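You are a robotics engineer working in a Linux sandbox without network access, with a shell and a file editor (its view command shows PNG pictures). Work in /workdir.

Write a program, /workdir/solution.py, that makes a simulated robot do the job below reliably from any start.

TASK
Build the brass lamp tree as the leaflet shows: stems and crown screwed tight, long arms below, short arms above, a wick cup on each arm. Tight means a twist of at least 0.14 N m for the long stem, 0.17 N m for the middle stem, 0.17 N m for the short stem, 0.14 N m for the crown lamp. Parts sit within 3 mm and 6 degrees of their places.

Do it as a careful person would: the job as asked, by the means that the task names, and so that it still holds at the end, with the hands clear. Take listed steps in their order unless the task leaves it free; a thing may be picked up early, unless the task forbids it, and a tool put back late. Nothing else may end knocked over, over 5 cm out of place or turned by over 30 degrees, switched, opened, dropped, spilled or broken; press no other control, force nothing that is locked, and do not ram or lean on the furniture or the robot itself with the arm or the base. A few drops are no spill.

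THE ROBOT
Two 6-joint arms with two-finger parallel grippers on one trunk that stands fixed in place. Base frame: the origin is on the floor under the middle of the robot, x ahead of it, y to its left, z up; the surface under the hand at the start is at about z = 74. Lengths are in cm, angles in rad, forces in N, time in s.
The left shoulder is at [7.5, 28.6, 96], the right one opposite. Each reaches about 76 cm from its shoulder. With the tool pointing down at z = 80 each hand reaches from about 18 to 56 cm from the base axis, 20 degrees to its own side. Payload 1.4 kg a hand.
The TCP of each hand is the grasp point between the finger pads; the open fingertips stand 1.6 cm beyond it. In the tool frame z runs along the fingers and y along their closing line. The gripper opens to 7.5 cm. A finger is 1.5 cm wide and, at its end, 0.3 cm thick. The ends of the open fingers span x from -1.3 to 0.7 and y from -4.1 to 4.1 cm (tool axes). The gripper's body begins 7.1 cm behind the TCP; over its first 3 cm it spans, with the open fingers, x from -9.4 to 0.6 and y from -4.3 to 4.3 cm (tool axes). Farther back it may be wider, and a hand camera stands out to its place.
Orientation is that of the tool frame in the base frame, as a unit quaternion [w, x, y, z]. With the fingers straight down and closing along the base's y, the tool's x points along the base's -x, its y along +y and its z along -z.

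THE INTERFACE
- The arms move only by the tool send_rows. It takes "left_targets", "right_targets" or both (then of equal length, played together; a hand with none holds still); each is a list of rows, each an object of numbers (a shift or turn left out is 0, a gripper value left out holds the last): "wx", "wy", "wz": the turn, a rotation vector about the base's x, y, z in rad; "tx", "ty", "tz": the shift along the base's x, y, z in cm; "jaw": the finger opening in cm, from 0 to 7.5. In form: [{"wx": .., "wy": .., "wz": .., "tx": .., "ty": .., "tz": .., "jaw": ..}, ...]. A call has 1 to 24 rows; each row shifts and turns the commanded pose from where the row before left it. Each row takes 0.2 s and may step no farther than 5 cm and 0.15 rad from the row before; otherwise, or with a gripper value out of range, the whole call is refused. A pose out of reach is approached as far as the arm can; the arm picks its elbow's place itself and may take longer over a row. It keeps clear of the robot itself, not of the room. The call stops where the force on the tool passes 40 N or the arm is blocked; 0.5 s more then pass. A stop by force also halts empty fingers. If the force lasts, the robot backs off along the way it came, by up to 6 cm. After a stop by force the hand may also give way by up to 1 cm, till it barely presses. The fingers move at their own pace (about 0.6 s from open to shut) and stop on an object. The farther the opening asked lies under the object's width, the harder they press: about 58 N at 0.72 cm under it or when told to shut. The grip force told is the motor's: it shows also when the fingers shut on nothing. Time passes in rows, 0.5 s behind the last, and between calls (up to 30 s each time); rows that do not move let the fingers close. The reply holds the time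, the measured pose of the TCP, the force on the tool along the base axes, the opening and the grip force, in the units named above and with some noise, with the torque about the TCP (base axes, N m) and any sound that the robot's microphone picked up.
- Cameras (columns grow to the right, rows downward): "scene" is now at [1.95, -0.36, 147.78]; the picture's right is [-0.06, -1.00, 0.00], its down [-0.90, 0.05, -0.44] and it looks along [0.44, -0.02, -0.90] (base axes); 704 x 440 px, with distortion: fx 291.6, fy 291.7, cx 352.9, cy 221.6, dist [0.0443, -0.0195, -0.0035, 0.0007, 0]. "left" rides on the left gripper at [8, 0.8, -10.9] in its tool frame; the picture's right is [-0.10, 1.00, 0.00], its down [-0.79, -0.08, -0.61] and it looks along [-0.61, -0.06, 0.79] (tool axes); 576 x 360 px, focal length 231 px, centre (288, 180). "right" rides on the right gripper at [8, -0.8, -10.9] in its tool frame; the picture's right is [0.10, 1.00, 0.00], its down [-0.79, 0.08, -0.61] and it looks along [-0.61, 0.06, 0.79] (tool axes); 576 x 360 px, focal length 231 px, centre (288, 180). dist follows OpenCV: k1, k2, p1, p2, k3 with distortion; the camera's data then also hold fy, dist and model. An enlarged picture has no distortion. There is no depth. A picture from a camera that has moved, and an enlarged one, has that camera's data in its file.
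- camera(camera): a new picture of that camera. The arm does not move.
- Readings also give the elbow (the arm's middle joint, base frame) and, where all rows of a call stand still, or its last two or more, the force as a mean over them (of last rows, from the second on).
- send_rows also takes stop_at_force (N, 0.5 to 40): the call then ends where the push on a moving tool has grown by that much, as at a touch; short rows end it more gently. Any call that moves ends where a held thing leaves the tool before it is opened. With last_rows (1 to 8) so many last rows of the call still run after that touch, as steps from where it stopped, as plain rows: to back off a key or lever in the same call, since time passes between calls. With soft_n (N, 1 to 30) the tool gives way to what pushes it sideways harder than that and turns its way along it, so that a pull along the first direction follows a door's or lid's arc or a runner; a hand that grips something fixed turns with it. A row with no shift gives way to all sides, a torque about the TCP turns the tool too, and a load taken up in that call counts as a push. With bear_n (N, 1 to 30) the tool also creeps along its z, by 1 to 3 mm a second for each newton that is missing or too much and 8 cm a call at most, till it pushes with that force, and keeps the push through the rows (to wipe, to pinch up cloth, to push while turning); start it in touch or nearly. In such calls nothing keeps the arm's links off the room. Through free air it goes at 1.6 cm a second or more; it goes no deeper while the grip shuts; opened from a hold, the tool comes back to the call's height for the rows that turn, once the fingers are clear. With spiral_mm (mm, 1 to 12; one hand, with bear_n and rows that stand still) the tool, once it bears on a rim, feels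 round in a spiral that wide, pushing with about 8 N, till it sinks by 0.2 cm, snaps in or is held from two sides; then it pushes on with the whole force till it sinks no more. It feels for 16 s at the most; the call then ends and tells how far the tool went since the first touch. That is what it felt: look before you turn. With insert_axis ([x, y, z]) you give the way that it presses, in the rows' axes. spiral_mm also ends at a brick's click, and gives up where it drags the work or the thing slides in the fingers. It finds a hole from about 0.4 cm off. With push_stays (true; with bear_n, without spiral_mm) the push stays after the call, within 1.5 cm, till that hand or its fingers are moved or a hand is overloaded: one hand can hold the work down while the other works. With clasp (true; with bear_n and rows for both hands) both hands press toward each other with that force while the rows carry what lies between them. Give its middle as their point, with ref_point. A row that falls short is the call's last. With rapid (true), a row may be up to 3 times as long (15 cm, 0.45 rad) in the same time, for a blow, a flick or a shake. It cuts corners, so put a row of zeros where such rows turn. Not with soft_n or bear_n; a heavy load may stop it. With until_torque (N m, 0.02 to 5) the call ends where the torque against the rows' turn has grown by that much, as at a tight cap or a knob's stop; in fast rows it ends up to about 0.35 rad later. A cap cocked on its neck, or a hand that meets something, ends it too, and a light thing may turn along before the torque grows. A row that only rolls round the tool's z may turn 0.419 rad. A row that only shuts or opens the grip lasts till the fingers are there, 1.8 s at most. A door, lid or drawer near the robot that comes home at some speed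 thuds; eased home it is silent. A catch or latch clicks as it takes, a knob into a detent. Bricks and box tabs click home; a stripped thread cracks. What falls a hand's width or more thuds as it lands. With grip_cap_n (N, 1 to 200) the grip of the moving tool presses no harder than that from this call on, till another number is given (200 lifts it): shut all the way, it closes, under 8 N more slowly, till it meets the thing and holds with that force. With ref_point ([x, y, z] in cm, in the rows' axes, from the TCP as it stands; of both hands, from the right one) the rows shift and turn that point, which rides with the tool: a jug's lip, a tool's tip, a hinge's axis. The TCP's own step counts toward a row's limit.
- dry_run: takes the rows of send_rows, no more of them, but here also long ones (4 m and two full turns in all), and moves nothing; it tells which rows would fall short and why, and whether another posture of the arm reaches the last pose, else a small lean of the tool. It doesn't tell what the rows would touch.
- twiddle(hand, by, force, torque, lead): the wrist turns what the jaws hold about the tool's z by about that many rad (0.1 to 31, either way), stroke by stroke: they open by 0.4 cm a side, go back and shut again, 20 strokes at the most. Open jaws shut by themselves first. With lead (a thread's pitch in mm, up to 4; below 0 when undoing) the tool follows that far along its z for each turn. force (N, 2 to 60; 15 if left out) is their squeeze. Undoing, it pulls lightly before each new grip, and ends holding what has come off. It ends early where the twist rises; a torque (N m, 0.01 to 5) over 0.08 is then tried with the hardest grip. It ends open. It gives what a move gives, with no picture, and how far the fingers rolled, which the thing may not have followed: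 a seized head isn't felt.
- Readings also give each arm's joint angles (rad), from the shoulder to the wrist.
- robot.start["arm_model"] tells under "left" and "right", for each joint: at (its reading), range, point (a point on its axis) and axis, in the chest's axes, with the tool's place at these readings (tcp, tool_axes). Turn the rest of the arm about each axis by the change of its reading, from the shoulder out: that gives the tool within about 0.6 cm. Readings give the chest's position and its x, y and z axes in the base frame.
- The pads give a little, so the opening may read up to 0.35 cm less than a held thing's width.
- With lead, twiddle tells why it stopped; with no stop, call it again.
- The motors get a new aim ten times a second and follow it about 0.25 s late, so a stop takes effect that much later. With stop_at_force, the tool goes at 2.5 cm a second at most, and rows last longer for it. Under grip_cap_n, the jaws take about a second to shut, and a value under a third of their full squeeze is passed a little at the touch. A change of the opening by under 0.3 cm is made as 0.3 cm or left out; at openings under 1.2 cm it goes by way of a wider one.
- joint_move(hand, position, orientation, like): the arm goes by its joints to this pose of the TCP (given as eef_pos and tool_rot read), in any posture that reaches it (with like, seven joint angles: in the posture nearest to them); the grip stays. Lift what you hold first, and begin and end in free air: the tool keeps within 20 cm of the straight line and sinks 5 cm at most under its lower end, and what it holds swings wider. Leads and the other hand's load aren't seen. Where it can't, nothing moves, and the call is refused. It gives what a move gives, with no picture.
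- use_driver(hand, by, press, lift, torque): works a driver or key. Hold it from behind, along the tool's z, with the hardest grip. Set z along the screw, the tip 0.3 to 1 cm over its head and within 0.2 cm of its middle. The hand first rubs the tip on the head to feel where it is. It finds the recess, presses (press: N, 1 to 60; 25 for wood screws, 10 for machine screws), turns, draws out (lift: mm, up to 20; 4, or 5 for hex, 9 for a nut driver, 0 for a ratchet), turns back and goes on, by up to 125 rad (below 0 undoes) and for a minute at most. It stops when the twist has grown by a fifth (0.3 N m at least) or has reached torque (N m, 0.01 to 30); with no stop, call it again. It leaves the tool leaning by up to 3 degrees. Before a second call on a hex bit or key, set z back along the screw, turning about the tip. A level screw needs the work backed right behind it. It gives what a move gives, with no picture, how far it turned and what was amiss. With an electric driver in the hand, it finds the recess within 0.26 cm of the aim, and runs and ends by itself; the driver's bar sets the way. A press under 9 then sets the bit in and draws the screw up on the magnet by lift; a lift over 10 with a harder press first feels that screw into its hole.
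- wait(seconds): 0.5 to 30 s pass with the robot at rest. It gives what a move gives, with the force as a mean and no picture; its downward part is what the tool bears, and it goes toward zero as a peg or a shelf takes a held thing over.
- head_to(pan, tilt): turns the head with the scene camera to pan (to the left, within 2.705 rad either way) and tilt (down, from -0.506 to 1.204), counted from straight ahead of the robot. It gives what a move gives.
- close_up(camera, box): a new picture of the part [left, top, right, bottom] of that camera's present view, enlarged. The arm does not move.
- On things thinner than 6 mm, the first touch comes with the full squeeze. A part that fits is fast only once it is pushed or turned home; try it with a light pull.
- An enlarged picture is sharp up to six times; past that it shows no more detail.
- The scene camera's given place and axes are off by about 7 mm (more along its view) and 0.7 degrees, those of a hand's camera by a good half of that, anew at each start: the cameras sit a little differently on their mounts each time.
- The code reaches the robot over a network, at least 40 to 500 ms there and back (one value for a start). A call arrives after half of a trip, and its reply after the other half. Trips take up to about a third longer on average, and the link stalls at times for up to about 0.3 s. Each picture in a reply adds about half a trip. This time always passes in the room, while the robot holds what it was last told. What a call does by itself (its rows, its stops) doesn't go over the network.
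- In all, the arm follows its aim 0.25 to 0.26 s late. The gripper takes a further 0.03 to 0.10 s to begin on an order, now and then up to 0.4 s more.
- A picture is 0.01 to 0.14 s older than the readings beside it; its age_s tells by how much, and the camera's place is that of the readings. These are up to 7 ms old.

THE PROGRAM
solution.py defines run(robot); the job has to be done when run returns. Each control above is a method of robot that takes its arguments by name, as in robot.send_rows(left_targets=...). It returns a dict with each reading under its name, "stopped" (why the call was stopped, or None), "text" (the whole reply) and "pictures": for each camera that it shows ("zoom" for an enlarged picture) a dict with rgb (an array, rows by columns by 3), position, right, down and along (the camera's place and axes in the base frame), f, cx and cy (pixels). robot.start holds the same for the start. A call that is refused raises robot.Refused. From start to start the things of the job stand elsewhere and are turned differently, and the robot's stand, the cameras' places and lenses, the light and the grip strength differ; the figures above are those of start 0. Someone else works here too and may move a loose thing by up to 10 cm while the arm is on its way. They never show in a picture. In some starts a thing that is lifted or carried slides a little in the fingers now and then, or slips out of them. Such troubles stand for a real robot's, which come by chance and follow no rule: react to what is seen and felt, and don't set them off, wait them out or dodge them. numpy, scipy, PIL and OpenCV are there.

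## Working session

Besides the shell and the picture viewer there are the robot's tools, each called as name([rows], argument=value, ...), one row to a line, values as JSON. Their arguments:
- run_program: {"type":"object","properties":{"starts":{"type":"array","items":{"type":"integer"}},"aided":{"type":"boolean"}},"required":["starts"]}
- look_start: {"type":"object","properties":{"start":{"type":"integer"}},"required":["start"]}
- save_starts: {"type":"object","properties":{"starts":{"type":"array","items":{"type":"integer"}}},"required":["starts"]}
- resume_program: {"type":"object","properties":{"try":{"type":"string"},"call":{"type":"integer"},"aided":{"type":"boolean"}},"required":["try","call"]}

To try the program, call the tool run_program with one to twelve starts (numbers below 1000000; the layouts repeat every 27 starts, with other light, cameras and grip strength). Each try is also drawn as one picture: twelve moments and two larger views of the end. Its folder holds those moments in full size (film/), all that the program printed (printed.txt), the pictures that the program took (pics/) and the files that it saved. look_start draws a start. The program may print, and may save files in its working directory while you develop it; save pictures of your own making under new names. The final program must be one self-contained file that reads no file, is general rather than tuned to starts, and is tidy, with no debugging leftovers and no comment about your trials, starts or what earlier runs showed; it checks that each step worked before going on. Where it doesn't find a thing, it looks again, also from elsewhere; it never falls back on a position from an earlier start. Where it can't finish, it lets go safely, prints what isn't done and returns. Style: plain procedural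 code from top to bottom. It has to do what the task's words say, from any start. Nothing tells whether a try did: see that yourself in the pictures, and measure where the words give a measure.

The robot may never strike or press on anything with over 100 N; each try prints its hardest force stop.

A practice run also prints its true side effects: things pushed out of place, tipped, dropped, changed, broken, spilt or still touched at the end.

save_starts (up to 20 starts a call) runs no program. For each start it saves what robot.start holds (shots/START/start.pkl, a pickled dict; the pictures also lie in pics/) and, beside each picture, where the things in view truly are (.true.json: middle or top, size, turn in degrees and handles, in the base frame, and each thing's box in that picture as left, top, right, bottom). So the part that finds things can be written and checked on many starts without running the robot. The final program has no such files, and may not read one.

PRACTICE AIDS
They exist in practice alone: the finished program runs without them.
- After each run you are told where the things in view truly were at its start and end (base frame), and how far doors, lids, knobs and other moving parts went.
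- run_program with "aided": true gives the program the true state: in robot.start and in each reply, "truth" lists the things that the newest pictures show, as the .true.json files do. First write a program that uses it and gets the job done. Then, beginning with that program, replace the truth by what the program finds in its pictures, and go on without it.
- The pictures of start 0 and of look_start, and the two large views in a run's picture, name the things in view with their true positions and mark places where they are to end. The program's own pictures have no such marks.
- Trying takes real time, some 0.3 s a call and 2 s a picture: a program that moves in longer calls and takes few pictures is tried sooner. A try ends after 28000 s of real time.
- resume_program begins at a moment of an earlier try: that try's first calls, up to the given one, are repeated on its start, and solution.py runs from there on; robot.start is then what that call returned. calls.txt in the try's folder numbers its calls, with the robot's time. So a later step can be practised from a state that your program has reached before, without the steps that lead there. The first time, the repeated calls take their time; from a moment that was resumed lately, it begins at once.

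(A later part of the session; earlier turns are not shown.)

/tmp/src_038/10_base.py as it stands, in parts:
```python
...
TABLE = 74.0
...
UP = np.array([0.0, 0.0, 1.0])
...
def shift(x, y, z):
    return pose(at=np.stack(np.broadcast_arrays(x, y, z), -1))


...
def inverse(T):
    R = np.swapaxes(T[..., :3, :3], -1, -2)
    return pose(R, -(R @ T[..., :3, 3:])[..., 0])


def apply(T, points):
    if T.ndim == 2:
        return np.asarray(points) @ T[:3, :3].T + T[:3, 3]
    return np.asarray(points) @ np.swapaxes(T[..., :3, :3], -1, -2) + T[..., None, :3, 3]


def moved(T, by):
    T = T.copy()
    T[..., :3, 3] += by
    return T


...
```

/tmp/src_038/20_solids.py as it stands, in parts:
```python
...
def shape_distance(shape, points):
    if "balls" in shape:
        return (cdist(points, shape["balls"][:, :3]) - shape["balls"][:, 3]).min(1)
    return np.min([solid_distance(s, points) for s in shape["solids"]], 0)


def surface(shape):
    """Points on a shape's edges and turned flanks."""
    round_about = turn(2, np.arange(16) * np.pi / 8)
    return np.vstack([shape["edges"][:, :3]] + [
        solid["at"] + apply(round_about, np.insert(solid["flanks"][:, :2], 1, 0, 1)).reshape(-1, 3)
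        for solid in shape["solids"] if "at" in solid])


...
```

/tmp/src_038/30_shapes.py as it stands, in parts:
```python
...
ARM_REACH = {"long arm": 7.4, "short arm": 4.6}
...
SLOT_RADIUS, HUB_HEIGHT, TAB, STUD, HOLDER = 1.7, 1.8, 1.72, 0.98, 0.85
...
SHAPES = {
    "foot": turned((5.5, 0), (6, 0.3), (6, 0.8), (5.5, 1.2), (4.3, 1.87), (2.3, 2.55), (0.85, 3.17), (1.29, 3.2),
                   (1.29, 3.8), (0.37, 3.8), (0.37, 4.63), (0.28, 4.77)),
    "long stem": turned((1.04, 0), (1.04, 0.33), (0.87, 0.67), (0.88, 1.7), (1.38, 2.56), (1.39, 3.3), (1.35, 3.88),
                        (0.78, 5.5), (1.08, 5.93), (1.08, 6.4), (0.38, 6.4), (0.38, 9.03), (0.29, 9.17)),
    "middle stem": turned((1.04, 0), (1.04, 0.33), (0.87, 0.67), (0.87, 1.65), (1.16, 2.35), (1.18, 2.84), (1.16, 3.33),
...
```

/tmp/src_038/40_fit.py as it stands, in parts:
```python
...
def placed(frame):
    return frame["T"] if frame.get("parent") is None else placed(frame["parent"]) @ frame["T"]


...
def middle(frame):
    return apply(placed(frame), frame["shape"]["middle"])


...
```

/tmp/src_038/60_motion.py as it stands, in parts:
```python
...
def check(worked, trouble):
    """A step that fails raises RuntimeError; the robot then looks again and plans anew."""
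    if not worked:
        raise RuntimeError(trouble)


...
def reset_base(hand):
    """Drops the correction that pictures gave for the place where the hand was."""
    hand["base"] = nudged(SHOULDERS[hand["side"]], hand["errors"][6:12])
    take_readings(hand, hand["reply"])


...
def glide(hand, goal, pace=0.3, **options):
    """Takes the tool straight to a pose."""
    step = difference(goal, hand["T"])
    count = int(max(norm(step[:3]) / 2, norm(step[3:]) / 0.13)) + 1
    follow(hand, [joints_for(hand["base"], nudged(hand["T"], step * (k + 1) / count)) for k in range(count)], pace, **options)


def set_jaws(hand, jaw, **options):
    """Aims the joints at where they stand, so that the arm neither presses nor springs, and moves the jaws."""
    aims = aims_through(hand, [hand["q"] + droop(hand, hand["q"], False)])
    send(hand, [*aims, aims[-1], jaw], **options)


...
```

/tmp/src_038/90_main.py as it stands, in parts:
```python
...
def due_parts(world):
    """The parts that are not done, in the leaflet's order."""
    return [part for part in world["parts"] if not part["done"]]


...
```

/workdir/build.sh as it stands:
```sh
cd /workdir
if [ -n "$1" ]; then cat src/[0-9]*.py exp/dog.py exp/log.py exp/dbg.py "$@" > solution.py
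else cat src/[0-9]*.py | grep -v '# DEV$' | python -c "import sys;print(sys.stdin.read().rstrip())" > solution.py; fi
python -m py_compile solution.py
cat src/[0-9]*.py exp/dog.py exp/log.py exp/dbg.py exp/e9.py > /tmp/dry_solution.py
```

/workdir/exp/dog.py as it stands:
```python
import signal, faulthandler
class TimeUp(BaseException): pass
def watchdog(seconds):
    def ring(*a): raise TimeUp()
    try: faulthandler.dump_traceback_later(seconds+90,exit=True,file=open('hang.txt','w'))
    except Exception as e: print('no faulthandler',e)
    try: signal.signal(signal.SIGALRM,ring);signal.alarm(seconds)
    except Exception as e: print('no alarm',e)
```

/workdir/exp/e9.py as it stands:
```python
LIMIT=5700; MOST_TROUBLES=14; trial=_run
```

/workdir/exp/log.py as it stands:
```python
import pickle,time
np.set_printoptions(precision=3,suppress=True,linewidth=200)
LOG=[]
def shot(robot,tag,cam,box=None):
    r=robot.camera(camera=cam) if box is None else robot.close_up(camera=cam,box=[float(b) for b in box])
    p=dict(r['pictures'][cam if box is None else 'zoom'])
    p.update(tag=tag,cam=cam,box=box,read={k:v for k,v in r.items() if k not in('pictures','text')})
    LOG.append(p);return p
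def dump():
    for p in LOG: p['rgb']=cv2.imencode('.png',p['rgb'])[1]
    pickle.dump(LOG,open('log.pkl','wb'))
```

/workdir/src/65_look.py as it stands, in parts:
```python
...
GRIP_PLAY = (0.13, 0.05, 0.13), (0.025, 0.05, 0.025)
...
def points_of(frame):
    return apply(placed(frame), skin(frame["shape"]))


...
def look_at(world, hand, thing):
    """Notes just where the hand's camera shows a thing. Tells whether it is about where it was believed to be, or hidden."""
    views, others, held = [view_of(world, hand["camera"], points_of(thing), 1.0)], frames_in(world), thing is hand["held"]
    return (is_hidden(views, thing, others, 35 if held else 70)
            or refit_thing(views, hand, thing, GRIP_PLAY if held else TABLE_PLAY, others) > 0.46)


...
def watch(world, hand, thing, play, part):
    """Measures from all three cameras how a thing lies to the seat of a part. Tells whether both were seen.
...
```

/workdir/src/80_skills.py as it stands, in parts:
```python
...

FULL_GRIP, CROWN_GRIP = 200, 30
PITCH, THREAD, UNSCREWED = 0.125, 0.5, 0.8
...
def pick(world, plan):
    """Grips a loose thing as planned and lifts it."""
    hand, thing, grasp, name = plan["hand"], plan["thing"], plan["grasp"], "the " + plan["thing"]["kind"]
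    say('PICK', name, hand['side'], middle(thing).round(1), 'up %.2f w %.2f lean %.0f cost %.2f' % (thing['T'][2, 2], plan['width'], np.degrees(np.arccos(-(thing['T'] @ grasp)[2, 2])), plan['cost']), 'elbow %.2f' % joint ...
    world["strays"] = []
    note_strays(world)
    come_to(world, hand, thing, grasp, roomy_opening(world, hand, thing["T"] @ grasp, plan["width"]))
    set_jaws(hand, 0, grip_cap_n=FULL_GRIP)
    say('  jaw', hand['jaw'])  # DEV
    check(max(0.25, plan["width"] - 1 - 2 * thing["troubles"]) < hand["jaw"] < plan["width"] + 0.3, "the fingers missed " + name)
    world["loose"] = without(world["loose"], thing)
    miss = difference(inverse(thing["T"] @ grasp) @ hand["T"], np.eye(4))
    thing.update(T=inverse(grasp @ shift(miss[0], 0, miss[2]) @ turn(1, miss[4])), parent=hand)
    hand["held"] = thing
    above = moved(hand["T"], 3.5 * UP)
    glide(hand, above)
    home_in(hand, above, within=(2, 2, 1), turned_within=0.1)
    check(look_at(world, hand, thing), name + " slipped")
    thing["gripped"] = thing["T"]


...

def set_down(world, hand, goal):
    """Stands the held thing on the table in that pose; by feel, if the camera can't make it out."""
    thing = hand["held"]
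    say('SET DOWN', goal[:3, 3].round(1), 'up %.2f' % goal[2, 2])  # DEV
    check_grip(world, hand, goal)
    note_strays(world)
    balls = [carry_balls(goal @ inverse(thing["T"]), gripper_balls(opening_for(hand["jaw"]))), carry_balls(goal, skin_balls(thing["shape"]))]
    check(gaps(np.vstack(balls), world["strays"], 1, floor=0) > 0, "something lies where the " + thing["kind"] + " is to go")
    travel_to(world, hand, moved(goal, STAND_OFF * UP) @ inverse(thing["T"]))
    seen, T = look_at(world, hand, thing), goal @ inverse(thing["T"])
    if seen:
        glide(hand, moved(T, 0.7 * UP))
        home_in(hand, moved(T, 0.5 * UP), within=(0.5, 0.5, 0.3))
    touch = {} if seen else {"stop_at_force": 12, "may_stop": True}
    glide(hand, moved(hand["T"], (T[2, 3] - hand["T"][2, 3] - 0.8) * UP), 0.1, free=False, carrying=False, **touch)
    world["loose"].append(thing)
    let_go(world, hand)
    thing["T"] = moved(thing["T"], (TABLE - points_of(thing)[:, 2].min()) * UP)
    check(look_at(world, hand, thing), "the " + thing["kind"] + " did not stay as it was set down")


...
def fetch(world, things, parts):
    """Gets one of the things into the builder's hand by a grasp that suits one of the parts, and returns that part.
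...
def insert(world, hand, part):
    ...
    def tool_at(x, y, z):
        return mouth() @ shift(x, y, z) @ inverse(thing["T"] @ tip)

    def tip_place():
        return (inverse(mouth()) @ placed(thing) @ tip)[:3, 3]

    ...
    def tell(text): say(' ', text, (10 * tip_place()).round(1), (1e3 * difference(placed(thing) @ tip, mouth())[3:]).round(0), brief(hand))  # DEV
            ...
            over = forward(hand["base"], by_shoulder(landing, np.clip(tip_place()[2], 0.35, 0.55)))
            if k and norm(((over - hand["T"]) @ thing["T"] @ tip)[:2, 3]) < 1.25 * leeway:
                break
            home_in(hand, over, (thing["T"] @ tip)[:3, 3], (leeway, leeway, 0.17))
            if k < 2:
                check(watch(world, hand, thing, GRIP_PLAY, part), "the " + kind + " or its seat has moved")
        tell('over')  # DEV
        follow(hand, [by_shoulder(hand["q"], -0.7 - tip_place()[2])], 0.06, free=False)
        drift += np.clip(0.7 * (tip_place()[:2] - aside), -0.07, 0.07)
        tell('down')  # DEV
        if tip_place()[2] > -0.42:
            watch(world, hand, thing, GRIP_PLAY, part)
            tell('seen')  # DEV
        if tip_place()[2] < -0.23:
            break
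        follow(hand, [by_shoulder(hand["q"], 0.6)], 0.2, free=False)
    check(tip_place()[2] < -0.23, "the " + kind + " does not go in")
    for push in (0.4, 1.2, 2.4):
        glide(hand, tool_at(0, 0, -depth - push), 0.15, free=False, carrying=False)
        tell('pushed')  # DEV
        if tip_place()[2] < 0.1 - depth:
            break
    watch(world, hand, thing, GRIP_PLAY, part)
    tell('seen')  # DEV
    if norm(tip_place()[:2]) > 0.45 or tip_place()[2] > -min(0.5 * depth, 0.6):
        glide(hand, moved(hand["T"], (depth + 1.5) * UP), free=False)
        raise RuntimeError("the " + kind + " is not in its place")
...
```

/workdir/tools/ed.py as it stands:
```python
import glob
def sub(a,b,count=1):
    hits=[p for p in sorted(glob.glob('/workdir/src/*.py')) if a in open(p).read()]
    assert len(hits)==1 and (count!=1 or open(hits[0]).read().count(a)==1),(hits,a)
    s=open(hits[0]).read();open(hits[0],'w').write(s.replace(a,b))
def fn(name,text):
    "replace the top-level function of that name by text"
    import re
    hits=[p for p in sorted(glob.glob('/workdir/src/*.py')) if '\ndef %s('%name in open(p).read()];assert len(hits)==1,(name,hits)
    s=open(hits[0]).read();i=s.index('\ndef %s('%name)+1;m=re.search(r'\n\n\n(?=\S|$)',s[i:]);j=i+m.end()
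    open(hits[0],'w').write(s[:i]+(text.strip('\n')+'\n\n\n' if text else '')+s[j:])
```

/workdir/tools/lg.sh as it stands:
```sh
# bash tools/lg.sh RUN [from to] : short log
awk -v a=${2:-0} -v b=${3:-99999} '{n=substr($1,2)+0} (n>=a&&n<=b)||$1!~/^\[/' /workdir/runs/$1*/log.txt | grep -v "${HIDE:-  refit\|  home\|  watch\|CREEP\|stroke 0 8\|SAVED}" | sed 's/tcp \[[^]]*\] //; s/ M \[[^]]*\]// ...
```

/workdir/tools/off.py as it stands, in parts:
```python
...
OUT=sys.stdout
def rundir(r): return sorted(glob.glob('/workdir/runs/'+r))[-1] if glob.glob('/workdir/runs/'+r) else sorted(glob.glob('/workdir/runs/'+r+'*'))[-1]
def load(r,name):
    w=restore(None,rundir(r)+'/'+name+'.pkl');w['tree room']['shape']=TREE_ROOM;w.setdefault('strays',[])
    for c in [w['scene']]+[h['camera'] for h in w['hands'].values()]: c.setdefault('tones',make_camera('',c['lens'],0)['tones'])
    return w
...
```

```bash
cd /workdir && sed -n 20,116p src/30_shapes.py; cat > /tmp/a.py <<'E'
exec(open('/workdir/tools/off.py').read())
for arm,stem in (('long arm','middle stem'),('short arm','short stem')):
  for h in (0.9,0.55,0.45,0.35,0.2,0,-0.2,-0.5):
    p=apply(shift(SLOT_RADIUS,0,TAB+h),surface(SHAPES[arm]));d=shape_distance(SHAPES[stem],p)
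    print(arm,h,d.min().round(2),p[d.argmin()].round(2),file=OUT)
for k in 'k885 k890 k894 k904 k914 k925 k936 k946 k957 k1026 k1036 k1047 k1058 k1290 k1300 k1322 k1332 k1667 k1682 k1692 k1704'.split():
    w=load('038_start122',k);h=w['builder'];t=h['held']
    b=apply(placed(t),surface(t['shape']))
    out=[]
    for p in w['tree']:
        d=shape_distance(p['shape'],apply(inverse(placed(p)),b));i=d.argmin()
        if d[i]<0.9: out.append((p['kind'],round(d[i],2),surface(t['shape'])[i].round(1).tolist()))
    print(k,out,file=OUT)
E
python /tmp/a.py 2>&1 | sed 's/np.float64//g'
```

```text
def arm_shape(reach, under, over, half=0.25, tab=0.46, deep=1.72, disc=0.85, pin=0.295, top=1.85):
    """A flat S with a tab that points down under the origin, and a pin that points up at x = reach."""
    def curve(points):
        run = np.r_[0, np.cumsum(norm(np.diff(points, axis=0)))]
        return CubicSpline(run, points)(np.linspace(0, run[-1], int(reach * 4)))

    root = [(-tab, 0.9), (-tab, 0.17 - deep), (0.12 - tab, -deep), (tab - 0.12, -deep), (tab, 0.17 - deep), (tab, 0),
            (under[0][0], 0)]
    holder = [(0, disc - 0.45), (0.42, disc - 0.45), (0.75, disc - 0.22), (0.75, disc), (pin, disc), (pin, top - 0.1),
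              (pin - 0.1, top), (0, top)]
    return make_shape([plate([*root, *curve(under), *curve(over)], -half, half), lathe(holder, (reach, 0, 0), 0.1)])


def rack_shape(pitch=4.2):
    marks = [m for k in range(-3, 4) for m in slot_marks(shift(4.5 - RAIL / 2, k * pitch, 3.2), 0.5, 0.3)]
    return make_shape([plate([(-4.5, 0), (4.5, 0), (4.5, 3.2), (4.5 - RAIL, 3.2), (4.5 - RAIL, BOARD), (-4.5, BOARD)],
                             -14, 14, 0.3)], marks)


def peg_board_shape(pitch=5.5, peg=0.32):
    pegs = [lathe([(0, BOARD), (peg, BOARD), (peg, 2), (0, 2)], (0, k * pitch, 0)) for k in (-1, 0, 1)]
    return make_shape([block((-3, 3), (-8.5, 8.5), (0, BOARD), 0.3), *pegs])


KIT = {"foot": 1, "long stem": 1, "middle stem": 1, "short stem": 1, "four-slot hub": 1, "three-slot hub": 1,
       "long arm": 4, "short arm": 3, "crown": 1, "cup": 7}
WEIGHTS = {"foot": 12, "long stem": 2.0, "middle stem": 1.5, "short stem": 1.0, "four-slot hub": 2.5, "three-slot hub": 2.2,
           "long arm": 0.4, "short arm": 0.3, "crown": 1.0, "cup": 0.3}
TWISTS = {"long stem": 0.14, "middle stem": 0.17, "short stem": 0.17, "crown": 0.14}
ARM_REACH = {"long arm": 7.4, "short arm": 4.6}
SLOTS = {"four-slot hub": 4, "three-slot hub": 3}
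SLOT_RADIUS, HUB_HEIGHT, TAB, STUD, HOLDER = 1.7, 1.8, 1.72, 0.98, 0.85
RAIL, BOARD = 1.75, 0.8
RAIL_SHAPE = make_shape([block((4.5 - RAIL, 4.5), (-14, 14), (0, 3.2))])
SHAPES = {
    "foot": turned((5.5, 0), (6, 0.3), (6, 0.8), (5.5, 1.2), (4.3, 1.87), (2.3, 2.55), (0.85, 3.17), (1.29, 3.2),
                   (1.29, 3.8), (0.37, 3.8), (0.37, 4.63), (0.28, 4.77)),
    "long stem": turned((1.04, 0), (1.04, 0.33), (0.87, 0.67), (0.88, 1.7), (1.38, 2.56), (1.39, 3.3), (1.35, 3.88),
                        (0.78, 5.5), (1.08, 5.93), (1.08, 6.4), (0.38, 6.4), (0.38, 9.03), (0.29, 9.17)),
    "middle stem": turned((1.04, 0), (1.04, 0.33), (0.87, 0.67), (0.87, 1.65), (1.16, 2.35), (1.18, 2.84), (1.16, 3.33),
                          (0.78, 4.5), (1.08, 4.93), (1.08, 5.4), (0.38, 5.4), (0.38, 8.03), (0.29, 8.17)),
    "short stem": turned((1.04, 0), (1.04, 0.33), (0.87, 0.67), (0.87, 1.37), (0.97, 2.3), (0.78, 2.7), (1.08, 3.13),
                         (1.08, 3.6), (0.38, 3.6), (0.38, 4.43), (0.29, 4.57)),
    "four-slot hub": hub_shape(2.7, 4),
    "three-slot hub": hub_shape(2.5, 3),
    "long arm": arm_shape(7.4, [(0.73, 0.48), (1.27, 0.72), (1.92, 0.78), (2.8, 0.41), (3.87, -0.37), (4.8, -0.95),
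                                (5.64, -1.17), (6.54, -0.99), (7.33, -0.44), (7.85, 0.13)],
                          [(6.98, 0.46), (6.43, -0.06), (5.59, -0.29), (4.53, 0.21), (3.42, 1.04), (2.5, 1.52),
                           (1.75, 1.66), (0.79, 1.47), (-0.09, 0.93)]),
    "short arm": arm_shape(4.6, [(0.72, 0.56), (0.94, 0.75), (1.21, 0.86), (1.61, 0.68), (2.23, 0.1), (2.95, -0.56),
                                 (3.7, -0.79), (4.36, -0.59), (5.03, 0.13)],
                           [(4.26, 0.47), (3.99, 0.18), (3.7, 0.05), (3.2, 0.32), (2.53, 1.0), (1.81, 1.56),
                            (1.15, 1.7), (0.45, 1.44), (-0.09, 0.91)]),
    "crown": turned((1.05, 0), (1.05, 0.47), (0.89, 1.25), (2.14, 1.64), (2.8, 2.8), (2.61, 2.8), (2.3, 2.25),
                    (1.85, 1.95), (0.45, 1.84), (0.45, 3.3), (0.77, 3.82), (0.29, 4.41), (0.39, 4.71), (0.03, 5.55)),
    "cup": turned((1.02, 0), (1.02, 0.23), (0.69, 0.56), (0.69, 1.15), (1.4, 1.41), (1.95, 2.59), (1.8, 2.59),
                  (1.39, 1.8), (0.5, 1.8), (0.5, 2.1), (0.13, 2.51), (0.07, 2.98)),
    "rack": rack_shape(),
    "peg board": peg_board_shape(),
}

# The ways each kind may lie on a table, as degrees about its own x and then its own y.
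RESTS = {"foot": [(0, 0)], "long stem": [(0, 96), (0, 0)], "middle stem": [(0, 92), (0, 0)],
         "short stem": [(0, 88), (0, 0)], "four-slot hub": [(0, 0), (0, 90)], "three-slot hub": [(0, 0), (0, 90)],
         "long arm": [(0, 6), (90, -4), (-90, -4)], "short arm": [(0, 15), (90, -6), (-90, -6)],
         "crown": [(0, 0), (0, 57), (0, 135)], "cup": [(0, 0), (0, 68), (0, 174)], "rack": [(0, 0)],
         "peg board": [(0, 0)]}


def make_thing(kind, T):
    return {"kind": kind, "shape": SHAPES[kind], "T": T, "parent": None, "troubles": 0}


def lamp_tree():
    """The parts of the whole tree in the leaflet's order, each at its seat on the part that bears it."""
    parts = []

    def add(kind, parent, seat):
        parts.append(dict(make_thing(kind, seat), parent=parent, seat=seat, done=False, lost=False))
        return parts[-1]

    foot = add("foot", None, np.eye(4))
    long_stem = add("long stem", foot, shift(0, 0, 3.8))
    lower_hub = add("four-slot hub", long_stem, shift(0, 0, 6.4))
    middle_stem = add("middle stem", long_stem, shift(0, 0, 6.4 + HUB_HEIGHT))
    upper_hub = add("three-slot hub", middle_stem, shift(0, 0, 5.4))
    short_stem = add("short stem", middle_stem, shift(0, 0, 5.4 + HUB_HEIGHT))
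    arms = [add(kind, hub, turn(2, 2 * np.pi * k / KIT[kind]) @ shift(SLOT_RADIUS, 0, HUB_HEIGHT))
            for kind, hub in (("long arm", lower_hub), ("short arm", upper_hub)) for k in range(KIT[kind])]
    add("crown", short_stem, shift(0, 0, 3.6))
    for arm in arms:
        add("cup", arm, shift(ARM_REACH[arm["kind"]], 0, HOLDER))
    return parts


long arm 0.9 0.08 [ 1.24 -0.25  3.04]
long arm 0.55 0.08 [ 1.24 -0.25  2.97]
long arm 0.45 0.06 [ 1.24 -0.06  3.07]
long arm 0.35 0.06 [ 1.24 -0.06  2.97]
long arm 0.2 0.06 [ 1.24 -0.06  2.82]
long arm 0 0.06 [ 1.24 -0.06  2.62]
long arm -0.2 0.08 [ 1.24 -0.06  2.42]
long arm -0.5 0.16 [ 1.24 -0.06  2.12]
short arm 0.9 0.16 [ 1.24 -0.06  3.52]
short arm 0.55 0.16 [ 1.24 -0.06  3.17]
short arm 0.45 0.17 [ 1.24 -0.06  3.07]
short arm 0.35 0.23 [ 1.24 -0.06  2.97]
short arm 0.2 0.2 [ 1.24 -0.06  0.37]
short arm 0 0.2 [ 1.24 -0.06  0.17]
short arm -0.2 0.2 [ 1.24 -0.06 -0.03]
short arm -0.5 0.22 [ 1.24 -0.25  0.28]
k885 [('four-slot hub', (0.46), [-0.3, -0.2, -1.7]), ('middle stem', (0.15), [-0.5, -0.1, 0.9])]
k890 [('four-slot hub', (0.46), [-0.3, -0.2, -1.7]), ('middle stem', (0.12), [-0.5, -0.2, 0.8])]
k894 [('long stem', (0.89), [-0.5, -0.2, -1.6]), ('four-slot hub', (-0.2), [-0.3, -0.2, -1.7]), ('middle stem', (0.12), [-0.5, -0.1, 0.9])]
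k904 [('long stem', (0.83), [-0.5, -0.2, -1.2]), ('four-slot hub', (0.32), [-0.3, -0.2, -1.7]), ('middle stem', (0.02), [-0.5, -0.2, 0.9])]
k914 [('long stem', (0.89), [-0.5, -0.1, -1.6]), ('four-slot hub', (0.28), [-0.3, -0.2, -1.7]), ('middle stem', (0.1), [-0.5, -0.2, 0.8])]
k925 [('four-slot hub', (-0.14), [-0.3, -0.2, -1.7]), ('middle stem', (0.18), [-0.5, -0.2, 0.8])]
k936 [('long stem', (0.89), [-0.5, -0.2, -1.3]), ('four-slot hub', (0.44), [-0.3, -0.2, -1.7]), ('middle stem', (0.08), [-0.5, -0.2, 0.8])]
k946 [('four-slot hub', (0.34), [-0.3, -0.2, -1.7]), ('middle stem', (0.14), [-0.5, -0.2, 0.8])]
k957 [('four-slot hub', (-0.16), [-0.1, -0.2, -1.7]), ('middle stem', (0.2), [-0.5, -0.2, 0.8])]
k1026 [('long stem', (0.89), [-0.5, -0.2, -1.5]), ('four-slot hub', (0.58), [-0.3, -0.2, -1.7]), ('middle stem', (0.06), [-0.5, -0.2, 0.7])]
k1036 [('four-slot hub', (0.52), [-0.3, -0.2, -1.7]), ('middle stem', (0.12), [-0.5, -0.2, 0.7])]
k1047 [('four-slot hub', (-0.12), [-0.3, -0.2, -1.7]), ('middle stem', (0.22), [-0.5, -0.2, 0.8])]
k1058 [('four-slot hub', (0.44), [-0.3, -0.2, -1.7]), ('middle stem', (0.16), [-0.5, -0.2, 0.8])]
k1290 [('long stem', (0.87), [-0.5, -0.2, -1.3]), ('four-slot hub', (0.38), [-0.3, -0.2, -1.7]), ('middle stem', (0.04), [-0.5, -0.2, 0.9])]
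k1300 [('four-slot hub', (0.3), [-0.3, -0.2, -1.7]), ('middle stem', (0.08), [-0.5, -0.2, 0.8])]
k1322 [('four-slot hub', (0.42), [-0.3, -0.2, -1.7]), ('middle stem', (0.1), [-0.5, -0.2, 0.8])]
k1332 [('four-slot hub', (0.32), [-0.3, -0.2, -1.7]), ('middle stem', (0.16), [-0.5, -0.2, 0.8])]
k1667 [('four-slot hub', (0.58), [-0.3, -0.2, -1.7]), ('middle stem', (0.14), [-0.5, -0.2, 0.8])]
k1682 [('long stem', (0.83), [-0.5, -0.2, -1.2]), ('four-slot hub', (0.3), [-0.3, -0.2, -1.7]), ('middle stem', (0.02), [-0.5, -0.2, 0.8])]
k1692 [('four-slot hub', (0.34), [-0.3, -0.2, -1.7]), ('middle stem', (0.1), [-0.5, -0.1, 0.9])]
k1704 [('long stem', (0.41), [-0.5, -0.2, -1.6]), ('four-slot hub', (-0.88), [-0.5, -0.2, -0.8]), ('middle stem', (0.43), [-0.5, -0.2, 0.4])]
```

```bash
cd /workdir && cat > /tmp/b.py <<'E'
import glob,re,numpy as np,collections
rows=collections.defaultdict(list)
for f in sorted(glob.glob('/workdir/runs/03[5-8]_*/log.txt')):
    kind=None
    for l in open(f):
        m=re.search(r'INSERT (.*) lean (\d+)',l)
        if m: kind=m[1];lean=int(m[2]);k=0
        m=re.search(r'\]\s+(over|down|seen|pushed) \[([^\]]*)\] \[([^\]]*)\]',l)
        if m and kind:
            v=np.array(m[2].split(),float);r=np.array(m[3].split(),float)
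            if m[1]=='over': cur=dict(run=f.split('/')[3],n=l.split()[0],k=k,lean=lean,over=v,rot=r);rows[kind].append(cur);k+=1
            elif m[1] not in cur and 'pushed' not in cur: cur[m[1]]=v
for kind in rows:
    R=[r for r in rows[kind] if 'down' in r]
    ok=np.array(['pushed' in r for r in R]);o=np.array([r['over'] for r in R]);d=np.array([r['down'] for r in R]);k=np.array([r['k'] for r in R])
    print(kind,len(R),'first ok %.2f'%ok[k==0].mean(),(k==0).sum(),'over ok',o[ok].mean(0).round(2),o[ok].std(0).round(2),'down ok',d[ok].mean(0).round(2),'fail',o[~ok].mean(0).round(2) if (~ok).any() else '', np.bincount(k))
    z=np.array([r['seen'][2] for r in R if 'seen' in r]);print('   seen z',np.histogram(z,np.arange(-5,1.6,0.5))[0])
R=[r for r in rows['long arm'] if 'down' in r]
for r in R:
    if r['k']<2 and 'seen' in r: print(r['run'],r['n'],r['k'],r['lean'],r['over'],r['rot'],r['down'],r['seen'],r.get('pushed',''))
E
python /tmp/b.py
```

```text
long stem 35 first ok 0.58 24 over ok [-0.38 -0.63  4.8 ] [1.33 3.17 1.25] down ok [-0.12  0.37 -4.72] fail [-0.28  0.35  5.33] [24 10  1]
   seen z [0 1 1 0 0 1 4 3 3 0 0 0 0]
four-slot hub 24 first ok 1.00 24 over ok [ 0.12 -0.17  5.31] [1.23 1.08 0.77] down ok [ 0.1   0.09 -5.88] fail  [24]
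   seen z [0 0 0 0 0 0 0 0 0 0 0 0 0]
middle stem 30 first ok 0.83 24 over ok [-0.14 -1.02  5.18] [0.89 1.37 0.84] down ok [-0.12  0.17 -5.03] fail [ 0.17 -0.48  5.18] [24  4  1  1]
   seen z [0 0 0 0 3 0 5 0 1 0 0 0 0]
three-slot hub 26 first ok 0.92 24 over ok [-0.22 -0.2   5.3 ] [0.46 0.52 0.85] down ok [-0.22  0.02 -6.44] fail [ 0.2  -0.85  4.5 ] [24  2]
   seen z [0 0 0 0 0 1 0 0 0 1 1 0 0]
short stem 33 first ok 0.75 24 over ok [-0.05 -0.31  5.46] [0.47 0.55 0.71] down ok [ 0.19  0.35 -5.04] fail [-0.02  0.    4.84] [24  6  2  1]
   seen z [0 0 1 0 1 0 5 4 0 0 0 0 0]
long arm 184 first ok 0.79 102 over ok [ 0.41 -0.06  5.14] [0.93 1.35 1.06] down ok [-0.33  0.   -6.01] fail [0.99 0.59 4.44] [102  21  13  11  10   9   5   5   5   3]
   seen z [ 2  2  2  0  2  3 19 21 13 12  9  8  2]
short arm 74 first ok 0.97 71 over ok [0.05 0.03 5.35] [0.33 0.42 0.72] down ok [-0.17  0.03 -7.08] fail [ 0.63 -0.3   4.83] [71  2  1]
   seen z [0 0 0 0 0 0 0 0 0 0 3 0 0]
crown 27 first ok 0.87 23 over ok [-0.01 -0.08  5.53] [0.53 0.48 0.72] down ok [-0.04  0.13 -5.02] fail [0.35 0.18 6.02] [23  3  1]
   seen z [0 0 1 0 0 1 4 0 0 0 0 0 0]
cup 178 first ok 0.91 160 over ok [ 0.26 -0.09  5.17] [0.94 0.89 0.92] down ok [-0.23 -0.02 -6.84] fail [ 0.   -0.05  4.71] [160  13   3   1   1]
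   seen z [ 0  1  0  1  0  3 11  4  1  0  0  0  0]
037_start102 [551 0 6 [ 0.9 -0.8  6.1] [ 10. -14.   7.] [-0.7  0.6 -2.7] [-0.6  0.3 -1.8] 
037_start102 [633 0 40 [ 0.4 -3.   5.3] [17. -4.  3.] [ 0.4 -0.5 -2.1] [ 0.3  0.3 -1.4] 
037_start102 [771 0 27 [1.6 1.1 5.9] [  3. -20.   7.] [-0.8  0.4 -2.9] [-0.8  0.8 -1.3] 
037_start102 [780 1 27 [ 1.8 -0.   4.6] [  3. -11.  -2.] [-0.4 -0.6 -2.3] [-0.  -0.6 -1.6] 
037_start104 [813 0 45 [0.2 1.4 5.2] [-4. -4.  9.] [ 0.3  0.1 -1.8] [ 0.3  0.7 -1.1] 
037_start104 [845 1 45 [-0.   1.7  2.6] [  1. -17.  -8.] [ 0.1  0.3 -2.4] [ 0.1  0.3 -2. ] 
037_start2015 [510 0 43 [-0.   1.   3.4] [ -1. -16. -20.] [ 0.9  0.2 -3.9] [ 0.2  0.2 -4.3] [ -0.1   0.7 -19. ]
037_start78 [790 0 42 [-0.9 -1.9  5.4] [  8. -12.   1.] [-0.8 -1.6 -0.2] [-0.4 -2.3  0.1] 
037_start78 [809 1 42 [-0.5 -0.8  5.9] [  3. -11.   6.] [-0.6  1.8 -0.1] [-0.5  1.8  0.1] 
037_start79 [674 0 2 [1.  0.9 4.6] [-16.  -8.   1.] [-0.9 -0.1 -1.5] [-0.4 -0.  -0.5] 
037_start79 [696 1 2 [1.6 0.4 4.5] [-14.  -7.   2.] [ 0.3 -0.5 -0.4] [0.5 0.2 0.7] 
037_start79 [922 0 1 [1.2 0.9 4.7] [ -9. -14.  -7.] [-0.  -0.6 -2.6] [ 0.5  0.3 -1.2] 
037_start79 [947 1 1 [1.4 1.1 5.4] [-10. -12.   1.] [ 0.5  0.2 -0.6] [1.3 0.2 0.3] 
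037_start79 [1123 0 1 [1.3 1.  6.9] [-13.   0.   5.] [-0.1 -0.2 -0.7] [ 1.3 -0.5  0.7] 
037_start79 [1136 1 1 [1.1 0.9 4.2] [-3.  3.  3.] [-0.5 -0.4 -2. ] [-0.6  0.3 -0.9] 
037_start88 [667 0 9 [ 1.4 -0.6  5.8] [ 5. -3.  2.] [-0.6  1.1 -2.5] [-0.4  0.3 -1.6] 
037_start95 [605 0 46 [-0.8 -2.   7.4] [ -6. -23.  -6.] [ 0.1  0.8 -4.1] [ 0.3  0.3 -4.6] [ -0.1  -0.3 -17.6]
037_start99 [1091 0 15 [ 1.9 -0.3  5.2] [ 1. -8. -3.] [-0.1  0.6 -4.1] [-0.2 -0.1 -3.6] [  0.4  -0.1 -17.9]
038_start108 [645 0 6 [ 1.7 -0.5  4.4] [  4. -15.  -7.] [-1.5 -0.1 -3. ] [ 1.6 -4.  -6.6] [  2.9  -3.9 -20.6]
038_start109 [648 0 45 [-0.6  1.6  5.6] [ 9. -8. 13.] [-0.2  0.1 -2.1] [-0.4  0.2 -1.7] 
038_start109 [712 0 41 [-0.7 -1.5  5.1] [13. -6.  2.] [ 0.4  0.3 -2.9] [ 0.2  0.2 -2.8] [  1.   -0.8 -16.5]
038_start111 [808 0 7 [1.5 0.8 4.5] [-9. -7. -3.] [-0.1  0.2 -1.7] [-0.3  0.3 -0.7] 
038_start111 [829 1 7 [1.4 0.4 4.1] [-12.  -6.  -3.] [ 0.8  0.2 -0.5] [0.8 0.4 0.5] 
038_start111 [1077 0 4 [1.3 1.  6.5] [-11.  -6.  -4.] [-1.3  0.3 -4. ] [-0.9  0.  -3.6] [  0.6  -1.2 -17.4]
038_start111 [1161 0 49 [-0.5 -1.6  6. ] [ -6. -10.  -6.] [-0.6  0.6 -2.2] [ 0.   0.4 -4.3] [ -0.2   0.1 -20.2]
038_start112 [747 0 7 [1.9 1.2 6.3] [ -4. -11.   1.] [ 1.9  1.1 -2. ] [ 1.8  1.2 -1.1] 
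038_start112 [779 1 7 [2.4 1.5 5.3] [ -6. -27.  -2.] [ 1.8 -0.2 -2.2] [ 2.2 -1.3 -1.3] 
038_start113 [657 0 3 [1.5 0.8 5.9] [ -2. -11.   4.] [-0.6 -1.1 -2.2] [-0.3 -1.3 -2.1] 
038_start113 [669 1 3 [1.6 1.8 4.1] [12. -8. 10.] [ 0.6  1.1 -0.6] [ 0.3  0.6 -0.4] 
038_start114 [704 0 33 [0.2 1.9 4.8] [-10.  -6.   4.] [-0.1 -0.6 -2.6] [ 0.1 -0.  -2. ] 
038_start114 [867 0 44 [-0.4 -1.7  5.9] [  2. -14.  -1.] [-0.6 -1.5 -0.5] [-0.1 -2.6  0. ] 
038_start114 [899 1 44 [ 0.1 -1.9  5.4] [ 6. -8. -6.] [ 0.4  0.8 -2. ] [ 0.3  0.8 -1.6] 
038_start116 [966 0 18 [-0.8 -2.1  5. ] [ 19. -11.   7.] [-1.1 -0.3 -1.2] [-1.2 -0.5 -0.5] 
038_start121 [791 0 41 [-0.2 -2.4  6.3] [-10. -11.  -3.] [-0.3 -2.2 -0.6] [-0.1 -2.7 -0. ] 
038_start121 [806 1 41 [ 0.1 -0.5  3.7] [ 1. -4. -3.] [ 0.5  1.3 -2.3] [ 0.3  0.8 -1.8] 
038_start122 [814 0 49 [-0.1  2.1  5.5] [-15. -12.   1.] [-0.2 -0.5 -2.5] [-0.3 -0.2 -2.1] 
038_start122 [893 0 7 [1.4 0.5 4.7] [ -6. -12.  -2.] [ 1.  -0.4 -1.9] [ 1.2 -0.3 -2. ] 
038_start122 [924 1 7 [1.2 1.1 3.5] [ -5. -15.  -1.] [ 1.6  0.7 -1.3] [ 1.6  0.8 -0.6] 
038_start122 [1278 0 7 [1.7 0.5 5.2] [-15. -18.   3.] [ 1.3 -0.6 -2.3] [ 1.4 -0.1 -1.9] 
038_start122 [1310 1 7 [2.  1.4 2.2] [-16. -19.  -1.] [ 1.9  1.7 -1.3] [ 1.9  2.1 -0.5] 
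038_start122 [1670 0 2 [1.9 0.9 5.5] [-12. -12.   8.] [ 2.4  0.8 -1. ] [ 1.6  1.3 -0.3] 
```

```bash
cd /workdir && cat > /tmp/e.py <<'E'
exec(open('/workdir/tools/ed.py').read())
sub('''        drift += np.clip(0.7 * (tip_place()[:2] - aside), -0.07, 0.07)
''','''        drift = np.clip(drift + np.clip(0.7 * (tip_place()[:2] - aside), -0.07, 0.07), -0.12, 0.12)
''')
sub('''            tell('seen')  # DEV
        if tip_place()[2] < -0.23:
''','''            tell('seen')  # DEV
        if kind in ARM_REACH and -0.23 < tip_place()[2] < -0.1:
            glide(hand, tool_at(*tip_place()[:2], -1.7), 0.1, free=False, carrying=False)
            watch(world, hand, thing, GRIP_PLAY, part)
            tell('firm')  # DEV
        if tip_place()[2] < -0.23:
''')
sub('''    thing["T"] = moved(thing["T"], (TABLE - points_of(thing)[:, 2].min()) * UP)
    check(look_at(world, hand, thing), "the " + thing["kind"] + " did not stay as it was set down")
''','''    rest_on_table(thing)
    check(look_at(world, hand, thing), "the " + thing["kind"] + " did not stay as it was set down")
    rest_on_table(thing)
''')
sub('''def set_down(world, hand, goal):''','''def rest_on_table(thing):
    thing["T"] = moved(thing["T"], (TABLE - points_of(thing)[:, 2].min()) * UP)


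def set_down(world, hand, goal):''')
E
python /tmp/e.py; cat > /tmp/a.py <<'E'
exec(open('/workdir/tools/off.py').read())
import types
def say(*a): pass
for r,k in (('038_start111','k1247'),('038_start111','k1271'),('038_start111','k1298')):
  ks=sorted(int(os.path.basename(f)[1:-4]) for f in glob.glob(rundir(r)+'/k*.pkl'));k='k%d'%min(ks,key=lambda n:abs(n-int(k[1:])))
  for rep in range(3):
    w=load(r,k);t=w['in work'];z=points_of(t)[:,2].min();rest_on_table(t)
    for h in w['hands'].values(): reset_base(h)
    class Stop(Exception):pass
    def pick(world,plan):
        print(k,'low %.2f'%(z-TABLE),middle(t).round(1),plan['hand']['side'],'w %.2f cost %.2f'%(plan['width'],plan['cost']),'goal',plan['goal'][:3,3].round(1),'up %.2f'%plan['goal'][2,2],'%.1fs'%(time.time()-t0),file=OUT);raise Stop
    t0=time.time()
    try: fetch(w,[t],[p for p in due_parts(w) if p['kind']=='short arm'])
    except Stop: pass
E
python /tmp/a.py 2>&1 | sed 's/np.float64//g'
```

```text
k1247 low 0.32 [40.2 -8.4 74.7] left w 2.88 cost 4.70 goal [28.3  1.8 74.3] up 0.00 0.9s
k1247 low 0.32 [40.2 -8.4 74.7] left w 2.88 cost 4.66 goal [26.5  3.7 74.3] up 0.00 0.6s
k1247 low 0.32 [40.2 -8.4 74.7] left w 2.88 cost 4.75 goal [27.9  4.7 74.3] up 0.00 0.6s
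k1271 low -0.20 [ 45.4 -39.   74.6] right w 0.54 cost 3.05 goal [32.9 17.2 75.7] up 0.97 0.4s
k1271 low -0.20 [ 45.4 -39.   74.6] right w 0.59 cost 2.94 goal [38.   2.6 75.7] up 0.97 0.4s
k1271 low -0.20 [ 45.4 -39.   74.6] right w 0.49 cost 4.06 goal [ 55.6 -32.7  75.7] up 0.97 0.4s
k1298 low -0.15 [38.7  4.7 74.6] left w 3.03 cost 4.47 goal [23.5 10.2 74.3] up 0.00 0.5s
k1298 low -0.15 [38.7  4.7 74.6] left w 0.54 cost 3.79 goal [27.   6.4 75.7] up 0.97 0.5s
k1298 low -0.15 [38.7  4.7 74.6] left w 0.57 cost 4.06 goal [30.8 11.1 75.7] up 0.97 0.5s
```

```bash
cd /workdir && for f in runs/03[0-8]_*/log.txt; do grep -H 'PICK\|SOUND\|fingers missed\| slipped' $f | grep -B2 'fingers missed\| slipped' | grep -v '^--' | sed 's#runs/##; s#/log.txt##; s/  */ /g' | awk '/PICK/{p=$0;s=""} /SOUND/{s=s" THUD"} /TROUBLE/{print p, "=>", s, $4,$5,$6,$7}' ; done | cut -c1-170; cat runs/03[0-8]_*/log.txt | grep -c PICK
```

```text
030_start54:[614 1066s] PICK the long arm right [46.4 0.2 75.5] up 0.99 w 0.50 lean 21 cost 0.04 =>  the long arm slipped
030_start54:[826 1371s] PICK the long arm right [ 38.9 -12.1 86.6] up 1.00 w 0.50 lean 4 cost 0.17 =>  the long arm slipped
030_start54:[1316 2057s] PICK the short arm right [ 67.1 -10.6 75.2] up 0.96 w 0.59 lean 50 cost 2.74 =>  the fingers missed the
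030_start56:[1060 2025s] PICK the short arm right [ 63.4 -48.7 75.2] up 0.97 w 0.59 lean 51 cost 2.27 =>  the fingers missed the
030_start57:[707 1284s] PICK the long arm right [ 59.8 -34. 75.4] up 0.99 w 0.50 lean 26 cost 1.25 =>  the long arm slipped
030_start58:[531 1040s] PICK the long arm right [ 56.1 -42.4 76.2] up 1.00 w 0.50 lean 26 cost 0.07 =>  the long arm slipped
030_start58:[720 1343s] PICK the long arm right [42.8 -1.5 75.5] up 0.99 w 0.50 lean 23 cost 0.08 =>  the long arm slipped
030_start58:[1047 1884s] PICK the short arm right [ 56.7 -52.8 75.2] up 0.96 w 0.50 lean 21 cost 0.56 =>  the short arm slipped
030_start62:[571 1209s] PICK the long arm right [38.9 8.7 75.5] up 0.99 w 0.50 lean 19 cost 0.05 =>  the long arm slipped
030_start62:[706 1452s] PICK the long arm right [66.3 -1.5 75.4] up 0.99 w 0.59 lean 41 cost 2.57 =>  the fingers missed the
030_start62:[798 1600s] PICK the long arm right [35.4 15.4 75.7] up 0.99 w 0.50 lean 21 cost 0.07 =>  the long arm slipped
030_start62:[874 1730s] PICK the long arm right [35.2 6.2 75.5] up 0.99 w 0.50 lean 12 cost 0.16 =>  the long arm slipped
030_start63:[880 1586s] PICK the short arm right [ 54. -42.6 75.2] up 0.96 w 0.50 lean 7 cost 0.17 =>  the short arm slipped
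030_start63:[1431 2545s] PICK the cup right [ 67.2 -24.5 75.5] up 1.00 w 3.90 lean 40 cost 0.31 =>  the cup slipped 
030_start65:[527 938s] PICK the long arm right [ 46.7 -18.1 75.7] up 0.97 w 0.50 lean 33 cost 0.05 =>  the long arm slipped
032_start68:[53 85s] PICK the cup right [ 78.2 -30.4 75.5] up 1.00 w 3.71 lean 62 cost 5.85 =>  the fingers missed the
032_start68:[881 1451s] PICK the short arm right [ 65.6 -20.8 75.1] up 0.97 w 0.55 lean 52 cost 2.89 =>  the fingers missed the
032_start72:[804 1384s] PICK the long arm right [61.4 -9. 75.2] up 0.21 w 2.86 lean 25 cost 6.41 =>  the fingers missed the
032_start74:[976 1607s] PICK the short arm right [ 46.2 -53.6 74.5] up 0.00 w 2.74 lean 10 cost 4.81 =>  the fingers missed the
032_start76:[918 1680s] PICK the crown left [67.4 22.6 76.8] up 1.00 w 5.60 lean 46 cost 1.44 =>  the crown slipped 
032_start77:[127 198s] PICK the cup right [ 75. -40.1 75.5] up 1.00 w 3.90 lean 49 cost 4.85 =>  the fingers missed the
033_start1038:[162 250s] PICK the long arm left [71.3 0.2 75.4] up 0.99 w 1.50 lean 57 cost 7.28 elbow 0.76 =>  the fingers missed the
033_start1049:[188 279s] PICK the short arm right [ 67.9 -33.5 74.5] up 0.01 w 3.03 lean 34 cost 13.10 elbow 0.78 =>  the fingers missed the
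033_start1049:[230 337s] PICK the short arm right [ 67.7 -32.5 74.5] up 0.01 w 3.03 lean 34 cost 13.45 elbow 0.84 =>  the fingers missed the
033_start1049:[271 388s] PICK the short arm right [ 68. -31.1 74.5] up 0.01 w 3.03 lean 34 cost 14.80 elbow 0.76 =>  the fingers missed the
037_start104:[954 1426s] PICK the short arm right [ 48.3 -35.6 74.5] up -0.00 w 0.49 lean 49 cost 3.49 elbow 1.33 =>  the fingers missed the
037_start2015:[1259 2043s] PICK the cup left [ 48. -25.8 75.5] up 1.00 w 3.90 lean 62 cost 0.66 elbow 1.00 =>  the fingers missed the
037_start93:[79 131s] PICK the middle stem left [72.4 35.5 75.2] up -0.10 w 2.36 lean 30 cost 8.75 elbow 0.50 =>  the fingers missed the
037_start99:[141 216s] PICK the foot left [61.1 9.1 76.4] up 1.00 w 2.58 lean 63 cost 0.57 elbow 1.54 =>  the foot slipped 
037_start99:[190 280s] PICK the foot left [58.6 9.5 76.4] up 1.00 w 2.58 lean 63 cost 0.88 elbow 2.02 =>  the foot slipped 
037_start99:[237 355s] PICK the foot left [56. 11.5 76.4] up 1.00 w 2.58 lean 62 cost 1.15 elbow 2.12 =>  the foot slipped 
037_start99:[285 421s] PICK the foot left [53. 12.7 76.4] up 1.00 w 2.58 lean 63 cost 1.30 elbow 2.31 =>  the foot slipped 
037_start99:[331 486s] PICK the foot left [50.4 14.2 76.4] up 1.00 w 2.58 lean 62 cost 1.16 elbow 2.35 =>  the foot slipped 
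038_start111:[1291 1957s] PICK the short arm left [38.7 4.7 74.5] up 0.00 w 2.63 lean 6 cost 4.55 elbow 1.45 =>  THUD the fingers missed the
038_start116:[1022 1457s] PICK the short arm right [ 43. -54. 74.6] up -0.00 w 0.49 lean 55 cost 2.97 elbow 2.37 =>  the fingers missed the
1489
```

```bash
cd /workdir && cat > /tmp/e.py <<'E'
exec(open('/workdir/tools/ed.py').read())
sub('FULL_GRIP, CROWN_GRIP = 200, 30','FULL_GRIP, CROWN_GRIP, LIGHT_GRIP = 200, 30, 14')
sub('''    """Grips a loose thing as planned and lifts it."""''','''    """Grips a loose thing as planned and lifts it. A flat arm could spring out of a hard grip on its edges."""''')
sub('''    set_jaws(hand, 0, grip_cap_n=FULL_GRIP)
    say('  jaw', hand['jaw'])  # DEV
''','''    by_edges = thing["kind"] in ARM_REACH and abs(thing["T"][2, 1]) > 0.7 and plan["width"] > 0.7
    set_jaws(hand, 0, grip_cap_n=LIGHT_GRIP if by_edges else FULL_GRIP)
    say('  jaw', hand['jaw'], hand['reply'][hand['side'] + '_grip_force'])  # DEV
''')
E
python /tmp/e.py; sed -i 's/LIMIT=5700/LIMIT=6600/' exp/e9.py; cat exp/r.py; cat exp/dog.py; grep -n 'def resumed' -A25 exp/dbg.py; ls runs/038_start111/w*.pkl | sed 's#.*/##' | tr '\n' ' '; grep -n 'grip_force\|grip force' src/*.py
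```

```text
LIMIT=1500
MOST_TROUBLES=3
trial=resumed("022_start10/w520")
import signal, faulthandler
class TimeUp(BaseException): pass
def watchdog(seconds):
    def ring(*a): raise TimeUp()
    try: faulthandler.dump_traceback_later(seconds+90,exit=True,file=open('hang.txt','w'))
    except Exception as e: print('no faulthandler',e)
    try: signal.signal(signal.SIGALRM,ring);signal.alarm(seconds)
    except Exception as e: print('no alarm',e)
65:def resumed(path):
66-    def go(robot):
67-        world=restore(robot,'/workdir/runs/'+path+'.pkl');world['resumed']='/w' in path;world['tree room']['shape']=TREE_ROOM
68-        global make_hand
69-        make_hand=lambda r,s:None
70-        _run(robot)
71-    return go
72-TRIED=[];_refit_thing=refit_thing
73-def refit_thing(views,hand,thing,play,others):
74-    TRIED.clear();T0=thing['T'].copy();s=_refit_thing(views,hand,thing,play,others);d=difference(thing['T'],T0)
75-    say('  thing',thing['kind'],len(views),'%.2f'%s,'first %.2f n %d'%(TRIED[0][0],len(TRIED)),(d[:3]*10).round(1),(d[3:]*1e3).round(0))
76-    if sys._getframe(1).f_code.co_name!='watch': snap(views[0],[thing],others,'%s %.2f'%(thing['kind'],s))
77-    return s
78-class Light(pickle.Pickler):
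79-    def persistent_id(s,o):
80-        if isinstance(o,Spy): return 'robot'
81-        if isinstance(o,np.ndarray) and o.dtype==np.uint8 and o.ndim==3 and len(o)>1: return 'rgb %d %d'%o.shape[:2]
82-        if isinstance(o,dict) and 'solids' in o:
83-            for k,v in dict(SHAPES,room=TREE_ROOM).items():
84-                if o is v: return k
85-class Heavy(pickle.Unpickler):
86-    def persistent_load(s,k): return None if k=='robot' else np.zeros((*map(int,k.split()[1:]),3),np.uint8) if k.startswith('rgb') else dict(SHAPES,room=TREE_ROOM)[k]
87-def save(world,name,*more):
88-    with open(name+'.pkl','wb') as f: Light(f).dump((world,STATE['n'],more))
89-    if not more: say('SAVED',name)
90-def restore(robot,path):
w1047.pkl w1090.pkl w1174.pkl w1243.pkl w1371.pkl w1442.pkl w1503.pkl w1562.pkl w161.pkl w1622.pkl w1680.pkl w1738.pkl w1796.pkl w1855.pkl w1914.pkl w1974.pkl w278.pkl w359.pkl w398.pkl w516.pkl w54.pkl w583.pkl w668.pkl w720.pkl w768.pkl w80.pkl src/80_skills.py:37:    say('  jaw', hand['jaw'], hand['reply'][hand['side'] + '_grip_force'])  # DEV
```

```bash
cd /workdir && printf 'LIMIT=900\nMOST_TROUBLES=3\ntrial=resumed("038_start111/w1243")\n' > exp/r.py && bash build.sh exp/r.py && timeout 200 python tools/dry.py 3 | tail -3
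```

```text
[704 1646s] HUB three-slot hub 3 yaw 64.1
The lamp tree is built.
[711 1659s] cpu 28 mem 224
```

resume_program(try="038_start111", call=1243, aided=true)

```text
start 111: the program ran to its end; ended at 2415 s after 300 calls; force stops 0; side effects: wj lamp cup2 is still touched; picture: runs/039_start111/film.png
truly, at the start (base frame, cm): lamp foot middle [40.3, 9.7, 76.4], turned -60.0 degrees; four-slot hub middle [30.3, 42.4, 74.9], turned 132.0 degrees; long lamp arm middle [58.7, -34.3, 75.4], turned -106.0 degrees; wick cup middle [29.3, -4.2, 75.4], turned 20.0 degrees; long lamp arm middle [39.6, -39.3, 75.4], turned -170.0 degrees; wick cup middle [55.1, 2.9, 75.4], turned 122.0 degrees; long lamp arm middle [56.6, -12.1, 75.4], turned -77.0 degrees; wick cup middle [51.8, -42.6, 75.4], turned -133.0 degrees; long lamp arm middle [26.3, 4.0, 75.4], turned 135.0 degrees; wick cup middle [29.1, -27.9, 75.4], turned 133.0 degrees; three-slot hub middle [38.0, 32.0, 74.9], turned -146.0 degrees; short lamp arm middle [42.9, -18.5, 75.3], turned -121.0 degrees; wick cup middle [27.1, -18.7, 75.4], turned -116.0 degrees; short lamp arm middle [39.8, -8.7, 75.0], turned 150.0 degrees; wick cup middle [33.5, -21.2, 75.4], turned -1.0 degrees; short lamp arm middle [23.1, -34.6, 75.2], turned -106.0 degrees
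truly, at the end (base frame, cm): lamp foot middle [32.6, -51.6, 76.4], turned 99.0 degrees; four-slot hub middle [32.5, -51.6, 85.1], turned -36.0 degrees; long lamp arm middle [33.4, -57.1, 86.0], turned -81.0 degrees; wick cup middle [29.3, -4.2, 75.4], turned 20.0 degrees; long lamp arm middle [27.1, -52.6, 85.9], turned -171.0 degrees; wick cup middle [55.1, 2.9, 75.4], turned 122.0 degrees; long lamp arm middle [31.6, -46.1, 85.9], turned 99.0 degrees; wick cup middle [37.2, -60.8, 100.8], turned 54.0 degrees; long lamp arm middle [38.0, -50.7, 86.0], turned 9.0 degrees; wick cup middle [29.1, -27.9, 75.4], turned 133.0 degrees; three-slot hub middle [32.5, -51.6, 92.3], turned -123.0 degrees; short lamp arm middle [28.8, -53.5, 93.2], turned -153.0 degrees; wick cup middle [27.1, -18.7, 75.4], turned -116.0 degrees; short lamp arm middle [36.1, -53.9, 93.2], turned -33.0 degrees; wick cup middle [33.5, -21.2, 75.4], turned -1.0 degrees; short lamp arm middle [32.7, -47.5, 93.2], turned 87.0 degrees
TimeUp()
```

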